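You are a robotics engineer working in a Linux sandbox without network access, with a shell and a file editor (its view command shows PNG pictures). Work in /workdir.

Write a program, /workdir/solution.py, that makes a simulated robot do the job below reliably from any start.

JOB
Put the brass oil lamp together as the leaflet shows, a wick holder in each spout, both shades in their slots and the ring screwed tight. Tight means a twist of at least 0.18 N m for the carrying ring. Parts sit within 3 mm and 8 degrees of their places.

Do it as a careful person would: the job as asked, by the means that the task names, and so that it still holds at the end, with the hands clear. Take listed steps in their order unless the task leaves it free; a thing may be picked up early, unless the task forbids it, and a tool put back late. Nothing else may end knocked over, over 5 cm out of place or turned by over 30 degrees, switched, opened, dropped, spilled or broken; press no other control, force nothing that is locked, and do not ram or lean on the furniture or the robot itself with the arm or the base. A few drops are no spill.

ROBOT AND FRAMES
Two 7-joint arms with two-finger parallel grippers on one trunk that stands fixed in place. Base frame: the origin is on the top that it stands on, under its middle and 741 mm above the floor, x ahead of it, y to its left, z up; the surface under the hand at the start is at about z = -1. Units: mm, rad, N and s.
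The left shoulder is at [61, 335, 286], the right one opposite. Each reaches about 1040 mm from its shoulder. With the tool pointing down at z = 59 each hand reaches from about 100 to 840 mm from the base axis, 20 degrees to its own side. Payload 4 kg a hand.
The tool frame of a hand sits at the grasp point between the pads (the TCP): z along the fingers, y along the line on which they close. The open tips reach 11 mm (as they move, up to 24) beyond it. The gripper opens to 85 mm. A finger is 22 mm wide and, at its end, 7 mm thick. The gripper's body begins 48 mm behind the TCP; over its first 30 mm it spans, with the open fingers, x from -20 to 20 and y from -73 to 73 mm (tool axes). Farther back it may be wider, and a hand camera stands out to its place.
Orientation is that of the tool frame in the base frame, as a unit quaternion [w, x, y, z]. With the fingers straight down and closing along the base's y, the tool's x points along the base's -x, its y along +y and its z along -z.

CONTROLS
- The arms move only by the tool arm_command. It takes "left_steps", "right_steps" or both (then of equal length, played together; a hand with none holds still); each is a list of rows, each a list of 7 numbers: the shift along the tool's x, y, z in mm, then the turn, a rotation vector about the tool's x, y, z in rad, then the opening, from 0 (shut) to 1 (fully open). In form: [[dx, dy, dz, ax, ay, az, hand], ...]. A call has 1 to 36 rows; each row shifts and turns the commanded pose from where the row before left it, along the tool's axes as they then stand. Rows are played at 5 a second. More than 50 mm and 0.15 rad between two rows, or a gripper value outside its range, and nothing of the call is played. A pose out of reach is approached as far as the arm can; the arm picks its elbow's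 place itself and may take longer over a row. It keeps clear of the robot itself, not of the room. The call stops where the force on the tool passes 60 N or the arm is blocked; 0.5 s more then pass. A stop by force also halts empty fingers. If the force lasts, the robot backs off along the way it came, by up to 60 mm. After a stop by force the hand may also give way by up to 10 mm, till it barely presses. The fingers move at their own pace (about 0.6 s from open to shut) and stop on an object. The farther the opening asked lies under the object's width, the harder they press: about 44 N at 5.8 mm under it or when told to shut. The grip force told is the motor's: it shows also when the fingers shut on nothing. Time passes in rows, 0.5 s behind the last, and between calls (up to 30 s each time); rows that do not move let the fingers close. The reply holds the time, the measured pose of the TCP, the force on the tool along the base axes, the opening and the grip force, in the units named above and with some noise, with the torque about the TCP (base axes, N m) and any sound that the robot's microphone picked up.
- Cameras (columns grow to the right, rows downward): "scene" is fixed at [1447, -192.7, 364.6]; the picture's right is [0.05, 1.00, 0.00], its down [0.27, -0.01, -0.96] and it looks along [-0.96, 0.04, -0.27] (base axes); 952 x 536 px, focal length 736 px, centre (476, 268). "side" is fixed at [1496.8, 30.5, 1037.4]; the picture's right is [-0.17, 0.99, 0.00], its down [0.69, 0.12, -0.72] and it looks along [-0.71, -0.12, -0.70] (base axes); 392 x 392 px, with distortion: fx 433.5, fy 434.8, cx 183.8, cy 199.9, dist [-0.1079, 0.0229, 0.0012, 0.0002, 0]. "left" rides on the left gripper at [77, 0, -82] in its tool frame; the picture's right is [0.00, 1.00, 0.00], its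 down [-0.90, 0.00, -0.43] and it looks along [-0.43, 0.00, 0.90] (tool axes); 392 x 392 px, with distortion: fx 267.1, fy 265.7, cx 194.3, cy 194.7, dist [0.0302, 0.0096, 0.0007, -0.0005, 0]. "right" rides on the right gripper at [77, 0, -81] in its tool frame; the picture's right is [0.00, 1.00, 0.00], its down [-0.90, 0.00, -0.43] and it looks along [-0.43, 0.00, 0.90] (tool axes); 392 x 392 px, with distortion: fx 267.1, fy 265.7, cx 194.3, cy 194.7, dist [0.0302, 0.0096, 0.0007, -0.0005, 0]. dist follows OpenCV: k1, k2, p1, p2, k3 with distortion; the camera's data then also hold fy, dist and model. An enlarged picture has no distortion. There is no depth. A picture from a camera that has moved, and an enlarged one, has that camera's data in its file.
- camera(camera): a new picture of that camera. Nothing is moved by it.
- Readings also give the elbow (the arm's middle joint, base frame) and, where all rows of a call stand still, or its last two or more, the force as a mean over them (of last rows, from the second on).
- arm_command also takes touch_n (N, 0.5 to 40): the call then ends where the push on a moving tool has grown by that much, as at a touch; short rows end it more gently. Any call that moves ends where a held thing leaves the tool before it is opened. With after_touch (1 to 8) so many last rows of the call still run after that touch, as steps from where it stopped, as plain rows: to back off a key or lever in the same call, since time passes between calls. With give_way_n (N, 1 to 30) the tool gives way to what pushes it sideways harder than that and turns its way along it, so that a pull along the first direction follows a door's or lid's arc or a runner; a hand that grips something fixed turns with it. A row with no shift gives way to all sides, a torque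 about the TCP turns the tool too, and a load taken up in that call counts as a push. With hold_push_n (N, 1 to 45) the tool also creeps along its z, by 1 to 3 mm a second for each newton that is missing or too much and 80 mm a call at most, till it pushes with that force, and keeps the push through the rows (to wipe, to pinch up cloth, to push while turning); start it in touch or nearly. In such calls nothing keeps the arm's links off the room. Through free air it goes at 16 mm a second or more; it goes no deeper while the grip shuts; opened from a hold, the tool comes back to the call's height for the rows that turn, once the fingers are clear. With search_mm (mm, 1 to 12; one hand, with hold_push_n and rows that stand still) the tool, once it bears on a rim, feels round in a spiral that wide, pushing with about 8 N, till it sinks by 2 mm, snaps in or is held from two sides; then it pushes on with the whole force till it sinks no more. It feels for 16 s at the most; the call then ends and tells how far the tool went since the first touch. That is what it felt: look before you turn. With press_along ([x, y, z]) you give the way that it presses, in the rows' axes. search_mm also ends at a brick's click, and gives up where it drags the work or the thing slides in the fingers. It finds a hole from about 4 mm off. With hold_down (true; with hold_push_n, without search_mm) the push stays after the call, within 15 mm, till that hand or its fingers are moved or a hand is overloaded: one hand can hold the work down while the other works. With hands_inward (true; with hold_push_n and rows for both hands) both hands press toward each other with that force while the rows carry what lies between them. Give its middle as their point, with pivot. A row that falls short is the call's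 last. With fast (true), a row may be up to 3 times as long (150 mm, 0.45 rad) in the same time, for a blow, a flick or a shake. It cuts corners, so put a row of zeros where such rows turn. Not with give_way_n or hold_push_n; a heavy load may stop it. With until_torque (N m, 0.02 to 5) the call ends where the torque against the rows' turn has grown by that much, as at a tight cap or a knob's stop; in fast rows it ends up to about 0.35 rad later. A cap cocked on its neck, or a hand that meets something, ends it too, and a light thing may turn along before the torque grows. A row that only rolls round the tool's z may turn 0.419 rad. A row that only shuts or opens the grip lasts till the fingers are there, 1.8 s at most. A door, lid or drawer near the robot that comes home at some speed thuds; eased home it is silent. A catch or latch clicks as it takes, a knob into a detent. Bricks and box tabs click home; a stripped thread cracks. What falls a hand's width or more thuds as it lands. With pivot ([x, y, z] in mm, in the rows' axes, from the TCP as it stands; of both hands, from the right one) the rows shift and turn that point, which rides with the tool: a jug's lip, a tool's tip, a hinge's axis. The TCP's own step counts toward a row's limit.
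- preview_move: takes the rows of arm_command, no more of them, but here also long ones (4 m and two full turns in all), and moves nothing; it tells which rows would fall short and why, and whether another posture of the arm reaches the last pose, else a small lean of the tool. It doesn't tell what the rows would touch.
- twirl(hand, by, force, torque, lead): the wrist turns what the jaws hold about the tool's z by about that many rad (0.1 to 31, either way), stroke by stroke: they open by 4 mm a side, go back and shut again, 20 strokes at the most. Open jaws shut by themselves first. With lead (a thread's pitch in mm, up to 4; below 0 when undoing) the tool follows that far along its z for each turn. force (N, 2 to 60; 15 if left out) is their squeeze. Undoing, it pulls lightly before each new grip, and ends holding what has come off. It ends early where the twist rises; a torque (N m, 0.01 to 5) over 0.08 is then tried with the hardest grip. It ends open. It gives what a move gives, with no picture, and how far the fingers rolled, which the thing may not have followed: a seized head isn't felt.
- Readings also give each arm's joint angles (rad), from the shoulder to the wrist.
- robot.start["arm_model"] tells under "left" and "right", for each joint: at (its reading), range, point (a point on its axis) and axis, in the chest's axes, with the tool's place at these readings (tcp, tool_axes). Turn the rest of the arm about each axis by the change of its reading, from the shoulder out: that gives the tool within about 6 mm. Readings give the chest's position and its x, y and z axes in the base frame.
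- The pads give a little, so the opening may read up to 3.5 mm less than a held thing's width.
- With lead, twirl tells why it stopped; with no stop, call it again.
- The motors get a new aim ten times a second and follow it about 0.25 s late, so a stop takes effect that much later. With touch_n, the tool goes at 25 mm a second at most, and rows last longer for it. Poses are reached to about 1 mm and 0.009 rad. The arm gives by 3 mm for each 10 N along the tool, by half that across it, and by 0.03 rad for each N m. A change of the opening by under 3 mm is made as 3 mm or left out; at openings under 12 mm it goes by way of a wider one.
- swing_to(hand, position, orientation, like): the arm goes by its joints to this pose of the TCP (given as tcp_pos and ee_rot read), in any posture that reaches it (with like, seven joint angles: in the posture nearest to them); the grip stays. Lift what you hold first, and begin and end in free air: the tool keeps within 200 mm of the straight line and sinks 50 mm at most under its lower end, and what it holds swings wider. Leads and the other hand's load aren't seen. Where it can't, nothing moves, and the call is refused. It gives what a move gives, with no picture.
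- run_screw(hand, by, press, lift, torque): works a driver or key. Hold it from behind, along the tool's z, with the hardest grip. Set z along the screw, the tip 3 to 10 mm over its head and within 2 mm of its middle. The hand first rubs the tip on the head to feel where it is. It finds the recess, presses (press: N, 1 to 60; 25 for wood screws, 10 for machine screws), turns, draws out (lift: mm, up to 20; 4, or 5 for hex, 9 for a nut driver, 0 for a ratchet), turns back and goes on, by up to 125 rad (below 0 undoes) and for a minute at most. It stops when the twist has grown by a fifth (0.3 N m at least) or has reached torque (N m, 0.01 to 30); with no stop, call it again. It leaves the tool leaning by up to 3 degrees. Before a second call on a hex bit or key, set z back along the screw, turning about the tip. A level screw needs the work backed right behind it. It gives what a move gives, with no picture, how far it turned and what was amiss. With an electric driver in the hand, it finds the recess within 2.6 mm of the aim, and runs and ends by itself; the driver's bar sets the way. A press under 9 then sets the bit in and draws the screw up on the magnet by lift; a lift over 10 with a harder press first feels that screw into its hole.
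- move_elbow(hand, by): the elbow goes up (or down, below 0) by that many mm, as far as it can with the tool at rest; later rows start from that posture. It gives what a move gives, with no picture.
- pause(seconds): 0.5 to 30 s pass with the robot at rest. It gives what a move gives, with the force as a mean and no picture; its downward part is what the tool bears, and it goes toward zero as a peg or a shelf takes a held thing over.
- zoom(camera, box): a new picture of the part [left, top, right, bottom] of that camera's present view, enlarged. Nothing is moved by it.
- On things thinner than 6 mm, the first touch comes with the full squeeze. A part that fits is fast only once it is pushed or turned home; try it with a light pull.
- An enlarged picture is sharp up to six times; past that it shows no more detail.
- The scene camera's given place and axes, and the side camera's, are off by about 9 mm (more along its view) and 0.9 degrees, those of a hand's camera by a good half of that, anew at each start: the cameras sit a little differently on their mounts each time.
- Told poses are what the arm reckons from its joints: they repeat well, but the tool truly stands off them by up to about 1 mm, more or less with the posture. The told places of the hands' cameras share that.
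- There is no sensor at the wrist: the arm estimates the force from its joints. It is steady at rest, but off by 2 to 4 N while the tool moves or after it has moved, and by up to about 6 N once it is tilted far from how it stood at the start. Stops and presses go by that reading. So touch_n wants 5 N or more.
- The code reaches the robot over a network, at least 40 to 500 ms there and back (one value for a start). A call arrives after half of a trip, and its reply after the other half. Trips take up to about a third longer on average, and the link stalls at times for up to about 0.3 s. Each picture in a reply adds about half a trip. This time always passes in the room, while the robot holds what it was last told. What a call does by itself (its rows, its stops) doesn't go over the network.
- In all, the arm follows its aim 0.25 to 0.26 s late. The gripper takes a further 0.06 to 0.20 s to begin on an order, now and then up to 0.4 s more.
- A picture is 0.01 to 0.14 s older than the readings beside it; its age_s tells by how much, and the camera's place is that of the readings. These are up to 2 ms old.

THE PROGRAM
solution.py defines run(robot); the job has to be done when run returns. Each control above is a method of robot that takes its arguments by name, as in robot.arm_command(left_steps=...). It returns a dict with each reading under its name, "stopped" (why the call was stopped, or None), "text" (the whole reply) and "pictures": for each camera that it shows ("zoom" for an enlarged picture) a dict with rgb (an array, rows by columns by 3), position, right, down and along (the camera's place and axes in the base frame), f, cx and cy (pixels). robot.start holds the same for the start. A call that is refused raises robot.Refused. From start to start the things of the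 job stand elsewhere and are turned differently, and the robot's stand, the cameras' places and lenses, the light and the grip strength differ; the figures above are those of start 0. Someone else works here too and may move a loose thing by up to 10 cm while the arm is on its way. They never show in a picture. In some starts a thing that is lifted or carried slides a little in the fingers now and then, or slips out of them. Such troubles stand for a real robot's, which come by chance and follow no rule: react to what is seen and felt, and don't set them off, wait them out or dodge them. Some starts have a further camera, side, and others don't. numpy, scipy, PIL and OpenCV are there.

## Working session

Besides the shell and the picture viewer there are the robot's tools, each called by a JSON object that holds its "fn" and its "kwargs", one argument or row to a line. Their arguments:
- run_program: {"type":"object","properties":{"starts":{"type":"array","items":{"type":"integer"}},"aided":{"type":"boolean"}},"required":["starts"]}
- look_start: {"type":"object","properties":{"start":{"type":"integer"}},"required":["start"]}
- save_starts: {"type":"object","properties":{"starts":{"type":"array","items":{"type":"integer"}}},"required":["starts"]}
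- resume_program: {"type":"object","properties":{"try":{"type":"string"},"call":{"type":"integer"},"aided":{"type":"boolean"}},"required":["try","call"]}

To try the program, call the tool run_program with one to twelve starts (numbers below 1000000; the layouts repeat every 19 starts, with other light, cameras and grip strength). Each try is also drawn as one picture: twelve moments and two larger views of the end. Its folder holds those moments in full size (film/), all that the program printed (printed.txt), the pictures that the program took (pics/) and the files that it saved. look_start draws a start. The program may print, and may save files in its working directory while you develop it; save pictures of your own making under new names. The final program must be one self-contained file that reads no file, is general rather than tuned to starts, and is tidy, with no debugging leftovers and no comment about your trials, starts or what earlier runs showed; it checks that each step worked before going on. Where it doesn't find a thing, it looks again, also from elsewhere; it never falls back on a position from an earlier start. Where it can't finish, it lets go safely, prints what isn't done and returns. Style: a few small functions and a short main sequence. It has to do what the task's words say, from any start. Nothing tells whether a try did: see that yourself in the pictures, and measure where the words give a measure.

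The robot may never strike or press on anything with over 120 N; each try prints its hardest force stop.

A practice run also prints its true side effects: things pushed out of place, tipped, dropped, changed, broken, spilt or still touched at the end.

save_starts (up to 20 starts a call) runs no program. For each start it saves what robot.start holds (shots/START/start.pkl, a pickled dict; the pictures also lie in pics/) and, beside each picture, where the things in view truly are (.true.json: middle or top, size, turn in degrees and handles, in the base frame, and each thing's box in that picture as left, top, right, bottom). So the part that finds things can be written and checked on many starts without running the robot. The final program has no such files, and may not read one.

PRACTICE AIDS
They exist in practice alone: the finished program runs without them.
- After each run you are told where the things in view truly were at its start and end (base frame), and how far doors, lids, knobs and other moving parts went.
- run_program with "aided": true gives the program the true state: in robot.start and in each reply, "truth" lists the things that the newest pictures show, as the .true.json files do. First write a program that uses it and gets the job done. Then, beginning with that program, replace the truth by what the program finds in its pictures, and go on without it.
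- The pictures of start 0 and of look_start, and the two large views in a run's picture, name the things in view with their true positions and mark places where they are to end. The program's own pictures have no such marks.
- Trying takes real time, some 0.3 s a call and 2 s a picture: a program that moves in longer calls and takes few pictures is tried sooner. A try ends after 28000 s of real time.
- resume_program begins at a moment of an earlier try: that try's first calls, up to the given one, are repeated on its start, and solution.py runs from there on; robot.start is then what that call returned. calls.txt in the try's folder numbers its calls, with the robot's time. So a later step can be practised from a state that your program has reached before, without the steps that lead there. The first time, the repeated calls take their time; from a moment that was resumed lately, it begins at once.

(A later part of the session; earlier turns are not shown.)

{"fn": "run_program", "kwargs": {
  "starts": [5,9,16,0,1,4,10,12,13,14,17,19],
  "aided": true
}}

```text
start 5: the program ran to its end; ended at 1236 s after 1040 calls; force stops 0; side effects: none; picture: runs/021_start5/film.png
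truly, at the start (base frame, mm): lamp foot middle [352.0, -408.0, 105.0], turned 26.0 degrees; vase turning middle [586.0, -523.0, 21.0], turned -96.0 degrees; ball turning middle [102.0, -152.0, 10.0], turned 19.0 degrees; oil font middle [486.0, -599.0, 18.0], turned 46.0 degrees; wick holder middle [322.0, 24.0, 18.0], turned 111.0 degrees; wick holder middle [348.0, 77.0, 18.0], turned -30.0 degrees; wick holder middle [481.0, -149.0, 18.0], turned 84.0 degrees; wick holder middle [395.0, 83.0, 18.0], turned -155.0 degrees; font cover middle [357.0, -95.0, 7.0], turned -9.0 degrees; shade arm middle [478.0, -249.0, 6.0], turned 114.0 degrees; lamp shade middle [223.0, 22.0, 39.0], turned 129.0 degrees; lamp shade middle [177.0, 77.0, 39.0], turned 129.0 degrees; spool turning middle [384.0, -199.0, 20.0], turned -28.0 degrees; wooden collar middle [109.0, -210.0, 6.0], turned -134.0 degrees; carrying ring middle [290.0, 151.0, 8.0], turned -10.0 degrees; oil lamp leaflet middle [203.0, -593.0, 132.0], turned 125.0 degrees
truly, at the end (base frame, mm): lamp foot middle [352.0, -409.0, 105.0], turned 26.0 degrees; vase turning middle [353.0, -410.0, 43.0], turned -105.0 degrees; ball turning middle [352.0, -409.0, 74.0], turned -109.0 degrees; oil font middle [353.0, -408.0, 102.0], turned 26.0 degrees; wick holder middle [332.0, -467.0, 120.0], turned -16.0 degrees; wick holder middle [411.0, -428.0, 120.0], turned -33.0 degrees; wick holder middle [294.0, -388.0, 120.0], turned 3.0 degrees; wick holder middle [373.0, -349.0, 120.0], turned 142.0 degrees; font cover middle [352.0, -408.0, 127.0], turned 0.0 degrees; shade arm middle [353.0, -408.0, 140.0], turned 26.0 degrees; lamp shade middle [417.0, -377.0, 169.0], turned 26.0 degrees; lamp shade middle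 [287.0, -440.0, 169.0], turned -154.0 degrees; spool turning middle [352.0, -409.0, 166.0], turned -36.0 degrees; wooden collar middle [353.0, -409.0, 191.0], turned -123.0 degrees; carrying ring middle [352.0, -409.0, 225.0], turned -29.0 degrees; oil lamp leaflet middle [203.0, -593.0, 132.0], turned 125.0 degrees
Setback: the ball is not in the hand.
Setback: the font is not in the hand.
Setback: the font is not in the hand.
Setback: the wick holder is not in the hand.
Setback: the wick holder is not in the hand.
Setback: the left hand did not get through.
Setback: the shade arm is not in the hand.
Setback: the left hand did not get through.
The lamp is put together.

start 9: the program ran to its end; ended at 1328 s after 868 calls; force stops 0; side effects: none; picture: runs/021_start9/film.png
truly, at the start (base frame, mm): lamp foot middle [243.0, -117.0, 95.0], turned 139.0 degrees; vase turning middle [450.0, -96.0, 11.0], turned -39.0 degrees; ball turning middle [520.0, -168.0, 0.0], turned 24.0 degrees; oil font middle [582.0, -323.0, 8.0], turned 73.0 degrees; wick holder middle [360.0, 154.0, 9.0], turned 107.0 degrees; wick holder middle [277.0, 39.0, 9.0], turned -74.0 degrees; wick holder middle [261.0, 199.0, 9.0], turned 9.0 degrees; wick holder middle [323.0, 128.0, 9.0], turned -72.0 degrees; font cover middle [597.0, -149.0, -3.0], turned 82.0 degrees; shade arm middle [710.0, -245.0, -4.0], turned 155.0 degrees; lamp shade middle [242.0, 109.0, 30.0], turned 132.0 degrees; lamp shade middle [194.0, 163.0, 30.0], turned 132.0 degrees; spool turning middle [383.0, 116.0, 10.0], turned -148.0 degrees; wooden collar middle [475.0, -1.0, -4.0], turned -27.0 degrees; carrying ring middle [185.0, 284.0, -2.0], turned -146.0 degrees; oil lamp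 leaflet middle [422.0, -533.0, 123.0], turned 131.0 degrees
truly, at the end (base frame, mm): lamp foot middle [243.0, -117.0, 95.0], turned 139.0 degrees; vase turning middle [242.0, -117.0, 33.0], turned -62.0 degrees; ball turning middle [244.0, -117.0, 64.0], turned -8.0 degrees; oil font middle [243.0, -116.0, 92.0], turned 136.0 degrees; wick holder middle [242.0, -54.0, 110.0], turned 107.0 degrees; wick holder middle [180.0, -118.0, 110.0], turned -57.0 degrees; wick holder middle [305.0, -115.0, 110.0], turned -86.0 degrees; wick holder middle [244.0, -178.0, 110.0], turned -86.0 degrees; font cover middle [243.0, -116.0, 117.0], turned 78.0 degrees; shade arm middle [243.0, -117.0, 130.0], turned 136.0 degrees; lamp shade middle [295.0, -167.0, 159.0], turned 136.0 degrees; lamp shade middle [192.0, -67.0, 159.0], turned 137.0 degrees; spool turning middle [242.0, -117.0, 156.0], turned 168.0 degrees; wooden collar middle [243.0, -117.0, 182.0], turned -40.0 degrees; carrying ring middle [243.0, -117.0, 215.0], turned 89.0 degrees; oil lamp leaflet middle [422.0, -533.0, 123.0], turned 131.0 degrees
Setback: the wick holder is not in the hand.
Setback: the font cover is not in the hand.
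Setback: the shade arm is not in the hand.
The lamp is put together.

start 16: the program ran to its end; ended at 1381 s after 1074 calls; force stops 0; side effects: none; picture: runs/021_start16/film.png
truly, at the start (base frame, mm): lamp foot middle [440.0, -117.0, 96.0], turned 19.0 degrees; vase turning middle [494.0, -341.0, 12.0], turned -72.0 degrees; ball turning middle [259.0, -60.0, 1.0], turned -157.0 degrees; oil font middle [538.0, -509.0, 9.0], turned 69.0 degrees; wick holder middle [302.0, 191.0, 9.0], turned 155.0 degrees; wick holder middle [517.0, -12.0, 9.0], turned -37.0 degrees; wick holder middle [291.0, -177.0, 9.0], turned 51.0 degrees; wick holder middle [354.0, 88.0, 9.0], turned -7.0 degrees; font cover middle [520.0, -230.0, -2.0], turned 64.0 degrees; shade arm middle [665.0, -277.0, -3.0], turned -34.0 degrees; lamp shade middle [272.0, 82.0, 30.0], turned 146.0 degrees; lamp shade middle [212.0, 122.0, 30.0], turned 146.0 degrees; spool turning middle [215.0, -230.0, 11.0], turned 56.0 degrees; wooden collar middle [429.0, 72.0, -3.0], turned -123.0 degrees; carrying ring middle [222.0, 298.0, -1.0], turned -81.0 degrees; oil lamp leaflet middle [295.0, -572.0, 123.0], turned 139.0 degrees
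truly, at the end (base frame, mm): lamp foot middle [440.0, -116.0, 96.0], turned 19.0 degrees; vase turning middle [441.0, -117.0, 33.0], turned -46.0 degrees; ball turning middle [440.0, -116.0, 64.0], turned -129.0 degrees; oil font middle [440.0, -116.0, 92.0], turned 18.0 degrees; wick holder middle [468.0, -61.0, 111.0], turned 174.0 degrees; wick holder middle [412.0, -171.0, 111.0], turned -32.0 degrees; wick holder middle [384.0, -88.0, 111.0], turned 70.0 degrees; wick holder middle [495.0, -144.0, 111.0], turned -4.0 degrees; font cover middle [441.0, -116.0, 117.0], turned 83.0 degrees; shade arm middle [441.0, -116.0, 130.0], turned 18.0 degrees; lamp shade middle [371.0, -138.0, 160.0], turned -161.0 degrees; lamp shade middle [509.0, -94.0, 160.0], turned -162.0 degrees; spool turning middle [440.0, -116.0, 156.0], turned 60.0 degrees; wooden collar middle [440.0, -117.0, 182.0], turned -116.0 degrees; carrying ring middle [440.0, -116.0, 216.0], turned 145.0 degrees; oil lamp leaflet middle [295.0, -572.0, 123.0], turned 139.0 degrees
Setback: the vase is not in the hand.
Setback: the shade arm is not in the hand.
Setback: the carrying ring is not in the hand.
Setback: the carrying ring is not in the hand.
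The lamp is put together.

start 0: the program ran to its end; ended at 2026 s after 1344 calls; force stops 0; side effects: none; picture: runs/021_start0/film.png
truly, at the start (base frame, mm): lamp foot middle [407.0, -155.0, 104.0], turned 144.0 degrees; vase turning middle [583.0, -25.0, 20.0], turned 152.0 degrees; ball turning middle [317.0, -40.0, 9.0], turned -113.0 degrees; oil font middle [690.0, -364.0, 17.0], turned -143.0 degrees; wick holder middle [161.0, -184.0, 17.0], turned -129.0 degrees; wick holder middle [537.0, -231.0, 17.0], turned -129.0 degrees; wick holder middle [459.0, 63.0, 17.0], turned -48.0 degrees; wick holder middle [330.0, -213.0, 17.0], turned 72.0 degrees; font cover middle [440.0, 6.0, 6.0], turned -46.0 degrees; shade arm middle [816.0, -222.0, 5.0], turned -7.0 degrees; lamp shade middle [279.0, 65.0, 38.0], turned 164.0 degrees; lamp shade middle [210.0, 85.0, 38.0], turned 164.0 degrees; spool turning middle [300.0, 143.0, 19.0], turned -132.0 degrees; wooden collar middle [82.0, -39.0, 5.0], turned 155.0 degrees; carrying ring middle [388.0, 69.0, 7.0], turned -34.0 degrees; oil lamp leaflet middle [563.0, -509.0, 132.0], turned 147.0 degrees
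truly, at the end (base frame, mm): lamp foot middle [399.0, -164.0, 104.0], turned 154.0 degrees; vase turning middle [400.0, -165.0, 42.0], turned 144.0 degrees; ball turning middle [399.0, -165.0, 73.0], turned -66.0 degrees; oil font middle [399.0, -165.0, 101.0], turned 153.0 degrees; wick holder middle [380.0, -105.0, 119.0], turned -124.0 degrees; wick holder middle [340.0, -184.0, 119.0], turned -109.0 degrees; wick holder middle [418.0, -223.0, 119.0], turned -30.0 degrees; wick holder middle [458.0, -145.0, 119.0], turned 89.0 degrees; font cover middle [400.0, -165.0, 126.0], turned -47.0 degrees; shade arm middle [399.0, -164.0, 139.0], turned -21.0 degrees; lamp shade middle [466.0, -190.0, 168.0], turned 159.0 degrees; lamp shade middle [331.0, -139.0, 168.0], turned 159.0 degrees; spool turning middle [399.0, -164.0, 165.0], turned -124.0 degrees; wooden collar middle [399.0, -164.0, 191.0], turned -86.0 degrees; carrying ring middle [399.0, -164.0, 224.0], turned -90.0 degrees; oil lamp leaflet middle [563.0, -509.0, 132.0], turned 147.0 degrees
Setback: the font cover is not in the hand.
Setback: the collar is not in the hand.
Setback: the carrying ring is not in the hand.
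Setback: the carrying ring is not in the hand.
Setback: the shade is not in the hand.
Setback: the shade is not in the hand.
Setback: the shade is not in the hand.
Setback: the shade is not in the hand.
Setback: the shade is not in the hand.
Setback: the shade is not in the hand.
The lamp is put together.

start 1: the program ran to its end; ended at 1454 s after 2615 calls; force stops 0; side effects: none; picture: runs/021_start1/film.png
truly, at the start (base frame, mm): lamp foot middle [171.0, -132.0, 96.0], turned 90.0 degrees; vase turning middle [-2.0, -217.0, 12.0], turned -51.0 degrees; ball turning middle [198.0, 316.0, 1.0], turned 62.0 degrees; oil font middle [177.0, -419.0, 9.0], turned -84.0 degrees; wick holder middle [78.0, -53.0, 10.0], turned -162.0 degrees; wick holder middle [191.0, 261.0, 10.0], turned -110.0 degrees; wick holder middle [165.0, -2.0, 10.0], turned -158.0 degrees; wick holder middle [7.0, -88.0, 10.0], turned -37.0 degrees; font cover middle [286.0, -476.0, -2.0], turned 133.0 degrees; shade arm middle [315.0, -223.0, -3.0], turned -93.0 degrees; lamp shade middle [172.0, 85.0, 31.0], turned 107.0 degrees; lamp shade middle [152.0, 154.0, 31.0], turned 107.0 degrees; spool turning middle [244.0, 238.0, 11.0], turned 154.0 degrees; wooden collar middle [279.0, -53.0, -3.0], turned 21.0 degrees; carrying ring middle [305.0, 317.0, -1.0], turned -137.0 degrees
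truly, at the end (base frame, mm): lamp foot middle [170.0, -132.0, 96.0], turned 91.0 degrees; vase turning middle [170.0, -131.0, 34.0], turned -49.0 degrees; ball turning middle [170.0, -132.0, 65.0], turned 46.0 degrees; oil font middle [170.0, -132.0, 93.0], turned -85.0 degrees; wick holder middle [131.0, -179.0, 112.0], turned -26.0 degrees; wick holder middle [116.0, -352.0, -2.0], turned -156.0 degrees; wick holder middle [210.0, -84.0, 112.0], turned -150.0 degrees; font cover middle [286.0, -476.0, -2.0], turned 133.0 degrees; shade arm middle [315.0, -223.0, -3.0], turned -93.0 degrees; lamp shade middle [172.0, 85.0, 31.0], turned 107.0 degrees; lamp shade middle [152.0, 154.0, 31.0], turned 107.0 degrees; spool turning middle [244.0, 238.0, 11.0], turned 154.0 degrees; wooden collar middle [279.0, -48.0, -3.0], turned 21.0 degrees; carrying ring middle [305.0, 317.0, -1.0], turned -137.0 degrees
Setback: the wick holder is not in the hand.
Setback: the wick holder does not sit in its place.
Setback: the wick holder cannot be taken where it is.
Setback: the wick holder cannot be taken where it is.
Setback: the wick holder cannot be taken where it is.
Setback: the wick holder cannot be taken where it is.
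Setback: the wick holder cannot be taken where it is.
Setback: the wick holder cannot be taken where it is.
Setback: the wick holder cannot be taken where it is.
Setback: the wick holder cannot be taken where it is.
Setback: the wick holder cannot be taken where it is.
Setback: the wick holder cannot be taken where it is.
Not fitted: wick holder, wick holder, font cover, shade arm, spool, collar, carrying ring, shade, shade.

start 4: the program ran to its end; ended at 1192 s after 879 calls; force stops 0; side effects: none; picture: runs/021_start4/film.png
truly, at the start (base frame, mm): lamp foot middle [557.0, -281.0, 101.0], turned -157.0 degrees; vase turning middle [699.0, -213.0, 17.0], turned -97.0 degrees; ball turning middle [502.0, 5.0, 6.0], turned -21.0 degrees; oil font middle [716.0, -464.0, 14.0], turned -3.0 degrees; wick holder middle [301.0, 122.0, 14.0], turned -168.0 degrees; wick holder middle [364.0, 100.0, 14.0], turned 22.0 degrees; wick holder middle [290.0, -168.0, 14.0], turned -8.0 degrees; wick holder middle [378.0, 154.0, 14.0], turned -70.0 degrees; font cover middle [365.0, -243.0, 3.0], turned -177.0 degrees; shade arm middle [848.0, -279.0, 2.0], turned 154.0 degrees; lamp shade middle [258.0, 21.0, 35.0], turned 130.0 degrees; lamp shade middle [211.0, 76.0, 35.0], turned 130.0 degrees; spool turning middle [449.0, -69.0, 16.0], turned -60.0 degrees; wooden collar middle [257.0, 196.0, 2.0], turned -56.0 degrees; carrying ring middle [390.0, -135.0, 4.0], turned -76.0 degrees; oil lamp leaflet middle [358.0, -496.0, 128.0], turned 145.0 degrees
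truly, at the end (base frame, mm): lamp foot middle [557.0, -281.0, 101.0], turned -157.0 degrees; vase turning middle [558.0, -282.0, 38.0], turned -117.0 degrees; ball turning middle [558.0, -281.0, 69.0], turned -20.0 degrees; oil font middle [558.0, -281.0, 97.0], turned 20.0 degrees; wick holder middle [585.0, -225.0, 116.0], turned -163.0 degrees; wick holder middle [614.0, -308.0, 116.0], turned 12.0 degrees; wick holder middle [501.0, -254.0, 116.0], turned 11.0 degrees; wick holder middle [531.0, -336.0, 116.0], turned -69.0 degrees; font cover middle [558.0, -281.0, 122.0], turned 173.0 degrees; shade arm middle [557.0, -281.0, 135.0], turned -160.0 degrees; lamp shade middle [489.0, -306.0, 165.0], turned 20.0 degrees; lamp shade middle [624.0, -257.0, 165.0], turned -160.0 degrees; spool turning middle [557.0, -281.0, 161.0], turned 170.0 degrees; wooden collar middle [558.0, -281.0, 187.0], turned -52.0 degrees; carrying ring middle [557.0, -281.0, 221.0], turned -52.0 degrees; oil lamp leaflet middle [358.0, -496.0, 128.0], turned 145.0 degrees
Setback: the wick holder is not in the hand.
Setback: the spool is not in the hand.
The lamp is put together.

start 10: the program ran to its end; ended at 1573 s after 1270 calls; force stops 0; side effects: none; picture: runs/021_start10/film.png
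truly, at the start (base frame, mm): lamp foot middle [405.0, -79.0, 101.0], turned 84.0 degrees; vase turning middle [543.0, -289.0, 17.0], turned 145.0 degrees; ball turning middle [295.0, 26.0, 6.0], turned 114.0 degrees; oil font middle [671.0, -150.0, 14.0], turned 18.0 degrees; wick holder middle [508.0, -219.0, 14.0], turned -2.0 degrees; wick holder middle [352.0, 55.0, 14.0], turned 177.0 degrees; wick holder middle [286.0, -149.0, 14.0], turned -12.0 degrees; wick holder middle [235.0, 200.0, 14.0], turned 43.0 degrees; font cover middle [580.0, -11.0, 3.0], turned 60.0 degrees; shade arm middle [797.0, -222.0, 2.0], turned -103.0 degrees; lamp shade middle [202.0, 67.0, 35.0], turned 125.0 degrees; lamp shade middle [161.0, 126.0, 35.0], turned 125.0 degrees; spool turning middle [394.0, 128.0, 16.0], turned -91.0 degrees; wooden collar middle [250.0, -20.0, 2.0], turned 104.0 degrees; carrying ring middle [64.0, 215.0, 4.0], turned -57.0 degrees; oil lamp leaflet middle [398.0, -426.0, 128.0], turned 155.0 degrees
truly, at the end (base frame, mm): lamp foot middle [405.0, -79.0, 101.0], turned 84.0 degrees; vase turning middle [406.0, -80.0, 39.0], turned 121.0 degrees; ball turning middle [405.0, -80.0, 70.0], turned 65.0 degrees; oil font middle [406.0, -79.0, 98.0], turned 84.0 degrees; wick holder middle [445.0, -127.0, 116.0], turned -8.0 degrees; wick holder middle [367.0, -31.0, 116.0], turned -174.0 degrees; wick holder middle [455.0, -40.0, 116.0], turned 51.0 degrees; font cover middle [404.0, -79.0, 122.0], turned 53.0 degrees; shade arm middle [406.0, -79.0, 135.0], turned -96.0 degrees; lamp shade middle [398.0, -151.0, 165.0], turned 84.0 degrees; lamp shade middle [413.0, -7.0, 165.0], turned 84.0 degrees; spool turning middle [405.0, -79.0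, 161.0], turned -96.0 degrees; wooden collar middle [405.0, -79.0, 187.0], turned 99.0 degrees; carrying ring middle [405.0, -79.0, 221.0], turned -150.0 degrees; oil lamp leaflet middle [398.0, -426.0, 128.0], turned 155.0 degrees
Setback: the font is not in the hand.
Setback: the shade arm is not in the hand.
Setback: the right hand did not get through.
Setback: the right hand did not get through.
Setback: the right hand did not get through.
Setback: the carrying ring is not in the hand.
Setback: the shade is not in the hand.
The lamp is put together.

start 12: the program ran to its end; ended at 1995 s after 1215 calls; force stops 0; side effects: none; picture: runs/021_start12/film.png
truly, at the start (base frame, mm): lamp foot middle [429.0, -133.0, 96.0], turned 130.0 degrees; vase turning middle [593.0, -163.0, 12.0], turned -92.0 degrees; ball turning middle [341.0, -38.0, 1.0], turned -130.0 degrees; oil font middle [514.0, -300.0, 9.0], turned 73.0 degrees; wick holder middle [246.0, 159.0, 9.0], turned 153.0 degrees; wick holder middle [262.0, 235.0, 9.0], turned 164.0 degrees; wick holder middle [245.0, -45.0, 9.0], turned -132.0 degrees; wick holder middle [322.0, -101.0, 9.0], turned -42.0 degrees; font cover middle [706.0, -280.0, -2.0], turned 48.0 degrees; shade arm middle [565.0, -410.0, -3.0], turned 43.0 degrees; lamp shade middle [389.0, 80.0, 30.0], turned 131.0 degrees; lamp shade middle [342.0, 134.0, 30.0], turned 131.0 degrees; spool turning middle [345.0, -288.0, 11.0], turned -173.0 degrees; wooden collar middle [124.0, 255.0, -3.0], turned 79.0 degrees; carrying ring middle [177.0, 126.0, -1.0], turned 62.0 degrees; oil lamp leaflet middle [299.0, -520.0, 123.0], turned 133.0 degrees
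truly, at the end (base frame, mm): lamp foot middle [429.0, -133.0, 96.0], turned 129.0 degrees; vase turning middle [429.0, -133.0, 34.0], turned -104.0 degrees; ball turning middle [429.0, -133.0, 65.0], turned -139.0 degrees; oil font middle [428.0, -133.0, 93.0], turned 129.0 degrees; wick holder middle [367.0, -126.0, 111.0], turned 149.0 degrees; wick holder middle [435.0, -71.0, 111.0], turned 174.0 degrees; wick holder middle [422.0, -195.0, 111.0], turned -138.0 degrees; wick holder middle [491.0, -139.0, 111.0], turned -3.0 degrees; font cover middle [430.0, -133.0, 117.0], turned 19.0 degrees; shade arm middle [429.0, -133.0, 130.0], turned 129.0 degrees; lamp shade middle [477.0, -186.0, 160.0], turned 129.0 degrees; lamp shade middle [384.0, -78.0, 160.0], turned 130.0 degrees; spool turning middle [430.0, -133.0, 156.0], turned 164.0 degrees; wooden collar middle [429.0, -133.0, 182.0], turned 43.0 degrees; carrying ring middle [429.0, -133.0, 216.0], turned 75.0 degrees; oil lamp leaflet middle [299.0, -520.0, 123.0], turned 133.0 degrees
Setback: the vase is not in the hand.
Setback: the font cover is not in the hand.
Setback: the shade arm is not in the hand.
Setback: the spool is not in the hand.
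Setback: the hand did not get to the spool.
Setback: the shade is not in the hand.
Setback: the shade cannot be taken where it is.
Setback: the shade cannot be taken where it is.
Setback: the shade cannot be taken where it is.
Setback: the shade cannot be taken where it is.
Setback: the shade cannot be taken where it is.
The lamp is put together.

start 13: the program ran to its end; ended at 1221 s after 879 calls; force stops 0; side effects: none; picture: runs/021_start13/film.png
truly, at the start (base frame, mm): lamp foot middle [424.0, -165.0, 95.0], turned 33.0 degrees; vase turning middle [467.0, -31.0, 11.0], turned 49.0 degrees; ball turning middle [562.0, -151.0, 0.0], turned 168.0 degrees; oil font middle [536.0, -441.0, 8.0], turned -172.0 degrees; wick holder middle [-23.0, 158.0, 9.0], turned 145.0 degrees; wick holder middle [328.0, -87.0, 9.0], turned 21.0 degrees; wick holder middle [109.0, -167.0, 9.0], turned 101.0 degrees; wick holder middle [111.0, 264.0, 9.0], turned -1.0 degrees; font cover middle [517.0, -289.0, -3.0], turned -166.0 degrees; shade arm middle [661.0, -276.0, -4.0], turned -30.0 degrees; lamp shade middle [315.0, 68.0, 30.0], turned 139.0 degrees; lamp shade middle [260.0, 115.0, 30.0], turned 139.0 degrees; spool turning middle [381.0, 15.0, 10.0], turned 61.0 degrees; wooden collar middle [238.0, -136.0, -4.0], turned -1.0 degrees; carrying ring middle [195.0, 202.0, -2.0], turned 37.0 degrees; shade block middle [288.0, 92.0, -2.0], turned 139.0 degrees
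truly, at the end (base frame, mm): lamp foot middle [424.0, -165.0, 95.0], turned 33.0 degrees; vase turning middle [424.0, -165.0, 33.0], turned 53.0 degrees; ball turning middle [424.0, -166.0, 64.0], turned 141.0 degrees; oil font middle [424.0, -165.0, 92.0], turned -146.0 degrees; wick holder middle [364.0, -153.0, 111.0], turned 59.0 degrees; wick holder middle [437.0, -104.0, 111.0], turned 10.0 degrees; wick holder middle [412.0, -226.0, 111.0], turned 92.0 degrees; wick holder middle [485.0, -177.0, 111.0], turned 4.0 degrees; font cover middle [425.0, -164.0, 117.0], turned -162.0 degrees; shade arm middle [424.0, -165.0, 130.0], turned 31.0 degrees; lamp shade middle [362.0, -201.0, 160.0], turned -153.0 degrees; lamp shade middle [486.0, -129.0, 160.0], turned -150.0 degrees; spool turning middle [425.0, -165.0, 156.0], turned 58.0 degrees; wooden collar middle [425.0, -166.0, 182.0], turned -17.0 degrees; carrying ring middle [424.0, -165.0, 215.0], turned -19.0 degrees; oil lamp leaflet middle [319.0, -578.0, 123.0], turned 142.0 degrees
Setback: the shade is not in the hand.
Setback: the shade is not in the hand.
The lamp is put together.

start 14: the program ran to its end; ended at 1081 s after 820 calls; force stops 0; side effects: none; picture: runs/021_start14/film.png
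truly, at the start (base frame, mm): lamp foot middle [326.0, -198.0, 103.0], turned 120.0 degrees; vase turning middle [366.0, -368.0, 19.0], turned 66.0 degrees; ball turning middle [344.0, -58.0, 8.0], turned -69.0 degrees; oil font middle [460.0, -525.0, 16.0], turned 62.0 degrees; wick holder middle [253.0, -6.0, 17.0], turned -124.0 degrees; wick holder middle [115.0, 227.0, 17.0], turned 77.0 degrees; wick holder middle [272.0, -91.0, 17.0], turned 5.0 degrees; wick holder middle [189.0, -179.0, 17.0], turned -88.0 degrees; font cover middle [445.0, -345.0, 5.0], turned -176.0 degrees; shade arm middle [562.0, -266.0, 4.0], turned 121.0 degrees; lamp shade middle [223.0, 65.0, 38.0], turned 128.0 degrees; lamp shade middle [179.0, 122.0, 38.0], turned 128.0 degrees; spool turning middle [221.0, -246.0, 18.0], turned 24.0 degrees; wooden collar middle [268.0, 106.0, 4.0], turned 23.0 degrees; carrying ring middle [342.0, 27.0, 6.0], turned 9.0 degrees; oil lamp leaflet middle [229.0, -583.0, 131.0], turned 129.0 degrees
truly, at the end (base frame, mm): lamp foot middle [349.0, -247.0, 103.0], turned 120.0 degrees; vase turning middle [350.0, -247.0, 41.0], turned -10.0 degrees; ball turning middle [349.0, -247.0, 72.0], turned -56.0 degrees; oil font middle [349.0, -247.0, 100.0], turned 121.0 degrees; wick holder middle [289.0, -232.0, 119.0], turned -121.0 degrees; wick holder middle [409.0, -262.0, 119.0], turned 49.0 degrees; wick holder middle [335.0, -307.0, 119.0], turned -11.0 degrees; wick holder middle [364.0, -187.0, 119.0], turned -103.0 degrees; font cover middle [349.0, -247.0, 125.0], turned -146.0 degrees; shade arm middle [349.0, -247.0, 138.0], turned 117.0 degrees; lamp shade middle [383.0, -311.0, 168.0], turned 117.0 degrees; lamp shade middle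 [317.0, -183.0, 168.0], turned 118.0 degrees; spool turning middle [349.0, -246.0, 164.0], turned 6.0 degrees; wooden collar middle [348.0, -247.0, 190.0], turned 36.0 degrees; carrying ring middle [349.0, -247.0, 223.0], turned -117.0 degrees; oil lamp leaflet middle [229.0, -583.0, 131.0], turned 129.0 degrees
Setback: the lamp is not where it was.
Setback: the vase is not in the hand.
The lamp is put together.

start 17: the program ran to its end; ended at 1486 s after 1061 calls; force stops 0; side effects: none; picture: runs/021_start17/film.png
truly, at the start (base frame, mm): lamp foot middle [270.0, -77.0, 99.0], turned 159.0 degrees; vase turning middle [361.0, -193.0, 15.0], turned -48.0 degrees; ball turning middle [423.0, -155.0, 4.0], turned 62.0 degrees; oil font middle [643.0, -335.0, 12.0], turned 124.0 degrees; wick holder middle [39.0, 229.0, 13.0], turned 168.0 degrees; wick holder middle [413.0, -51.0, 13.0], turned -90.0 degrees; wick holder middle [153.0, 221.0, 13.0], turned 96.0 degrees; wick holder middle [336.0, 182.0, 13.0], turned 4.0 degrees; font cover middle [491.0, -242.0, 1.0], turned 45.0 degrees; shade arm middle [642.0, -120.0, 0.0], turned -6.0 degrees; lamp shade middle [191.0, 111.0, 34.0], turned 136.0 degrees; lamp shade middle [139.0, 161.0, 34.0], turned 136.0 degrees; spool turning middle [485.0, -37.0, 14.0], turned -138.0 degrees; wooden collar middle [152.0, 318.0, 0.0], turned -70.0 degrees; carrying ring middle [291.0, 213.0, 2.0], turned 146.0 degrees; oil lamp leaflet middle [424.0, -469.0, 127.0], turned 146.0 degrees
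truly, at the end (base frame, mm): lamp foot middle [270.0, -76.0, 99.0], turned 159.0 degrees; vase turning middle [270.0, -77.0, 37.0], turned -39.0 degrees; ball turning middle [270.0, -76.0, 68.0], turned 69.0 degrees; oil font middle [271.0, -76.0, 96.0], turned 157.0 degrees; wick holder middle [329.0, -53.0, 115.0], turned 176.0 degrees; wick holder middle [213.0, -99.0, 115.0], turned -81.0 degrees; wick holder middle [294.0, -133.0, 115.0], turned 118.0 degrees; wick holder middle [248.0, -19.0, 115.0], turned 10.0 degrees; font cover middle [271.0, -75.0, 121.0], turned 26.0 degrees; shade arm middle [270.0, -76.0, 134.0], turned -24.0 degrees; lamp shade middle [204.0, -47.0, 164.0], turned 156.0 degrees; lamp shade middle [336.0, -106.0, 164.0], turned 157.0 degrees; spool turning middle [269.0, -76.0, 160.0], turned -128.0 degrees; wooden collar middle [271.0, -75.0, 186.0], turned -79.0 degrees; carrying ring middle [270.0, -76.0, 219.0], turned 94.0 degrees; oil lamp leaflet middle [424.0, -469.0, 127.0], turned 146.0 degrees
Setback: the font is not in the hand.
Setback: the font cover is not in the hand.
Setback: the collar is not in the hand.
Setback: the carrying ring is not in the hand.
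The lamp is put together.

start 19: the program ran to its end; ended at 1196 s after 917 calls; force stops 0; side effects: none; picture: runs/021_start19/film.png
truly, at the start (base frame, mm): lamp foot middle [407.0, -155.0, 101.0], turned 144.0 degrees; vase turning middle [583.0, -25.0, 17.0], turned 152.0 degrees; ball turning middle [317.0, -40.0, 6.0], turned -113.0 degrees; oil font middle [690.0, -364.0, 14.0], turned -143.0 degrees; wick holder middle [161.0, -184.0, 14.0], turned -129.0 degrees; wick holder middle [537.0, -231.0, 14.0], turned -129.0 degrees; wick holder middle [459.0, 63.0, 14.0], turned -48.0 degrees; wick holder middle [330.0, -213.0, 14.0], turned 72.0 degrees; font cover middle [440.0, 6.0, 3.0], turned -46.0 degrees; shade arm middle [816.0, -222.0, 2.0], turned -7.0 degrees; lamp shade middle [279.0, 65.0, 35.0], turned 164.0 degrees; lamp shade middle [210.0, 85.0, 35.0], turned 164.0 degrees; spool turning middle [300.0, 143.0, 16.0], turned -132.0 degrees; wooden collar middle [82.0, -39.0, 2.0], turned 155.0 degrees; carrying ring middle [388.0, 69.0, 4.0], turned -34.0 degrees; oil lamp leaflet middle [563.0, -509.0, 129.0], turned 147.0 degrees
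truly, at the end (base frame, mm): lamp foot middle [407.0, -155.0, 101.0], turned 144.0 degrees; vase turning middle [408.0, -155.0, 39.0], turned 114.0 degrees; ball turning middle [407.0, -155.0, 70.0], turned -75.0 degrees; oil font middle [407.0, -154.0, 98.0], turned 141.0 degrees; wick holder middle [400.0, -92.0, 116.0], turned -136.0 degrees; wick holder middle [345.0, -161.0, 116.0], turned -124.0 degrees; wick holder middle [414.0, -216.0, 116.0], turned -40.0 degrees; wick holder middle [468.0, -148.0, 116.0], turned 33.0 degrees; font cover middle [408.0, -155.0, 123.0], turned -59.0 degrees; shade arm middle [407.0, -155.0, 136.0], turned -37.0 degrees; lamp shade middle [348.0, -112.0, 165.0], turned 143.0 degrees; lamp shade middle [464.0, -198.0, 165.0], turned 144.0 degrees; spool turning middle [406.0, -155.0, 162.0], turned -139.0 degrees; wooden collar middle [408.0, -154.0, 188.0], turned -136.0 degrees; carrying ring middle [407.0, -155.0, 221.0], turned -95.0 degrees; oil lamp leaflet middle [563.0, -509.0, 129.0], turned 147.0 degrees
Setback: the vase is not in the hand.
Setback: the ball is not in the hand.
Setback: the font cover is not in the hand.
The lamp is put together.
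```

```bash
cd /workdir && ls && wc -l src/*.py && grep -c leant runs/021*/out.txt
```

```text
col.py
ctx.sh
det.py
dev.py
ed.py
el.py
ev.sh
geo.py
hm.py
ih.py
inject.py
lg.sh
lib0.py
lv.py
mk.sh
mkinj.py
mock.py
mont.py
off.py
ov1.py
ov2.py
pics
pl.py
plan.py
refine.py
runs
sb.py
shots
solution.py
src
start0
sv.py
t_prev.py
t_ring.py
t_survey.py
tk.py
tr.py
vw.py
  301 src/1_shapes.py
  356 src/2_vision.py
  214 src/3_hand.py
  374 src/4_bench.py
  532 src/5_job.py
 1777 total
runs/021_start0/out.txt:0
runs/021_start1/out.txt:0
runs/021_start10/out.txt:0
runs/021_start12/out.txt:0
runs/021_start13/out.txt:0
runs/021_start14/out.txt:0
runs/021_start16/out.txt:0
runs/021_start17/out.txt:0
runs/021_start19/out.txt:0
runs/021_start4/out.txt:0
runs/021_start5/out.txt:0
runs/021_start9/out.txt:0
```

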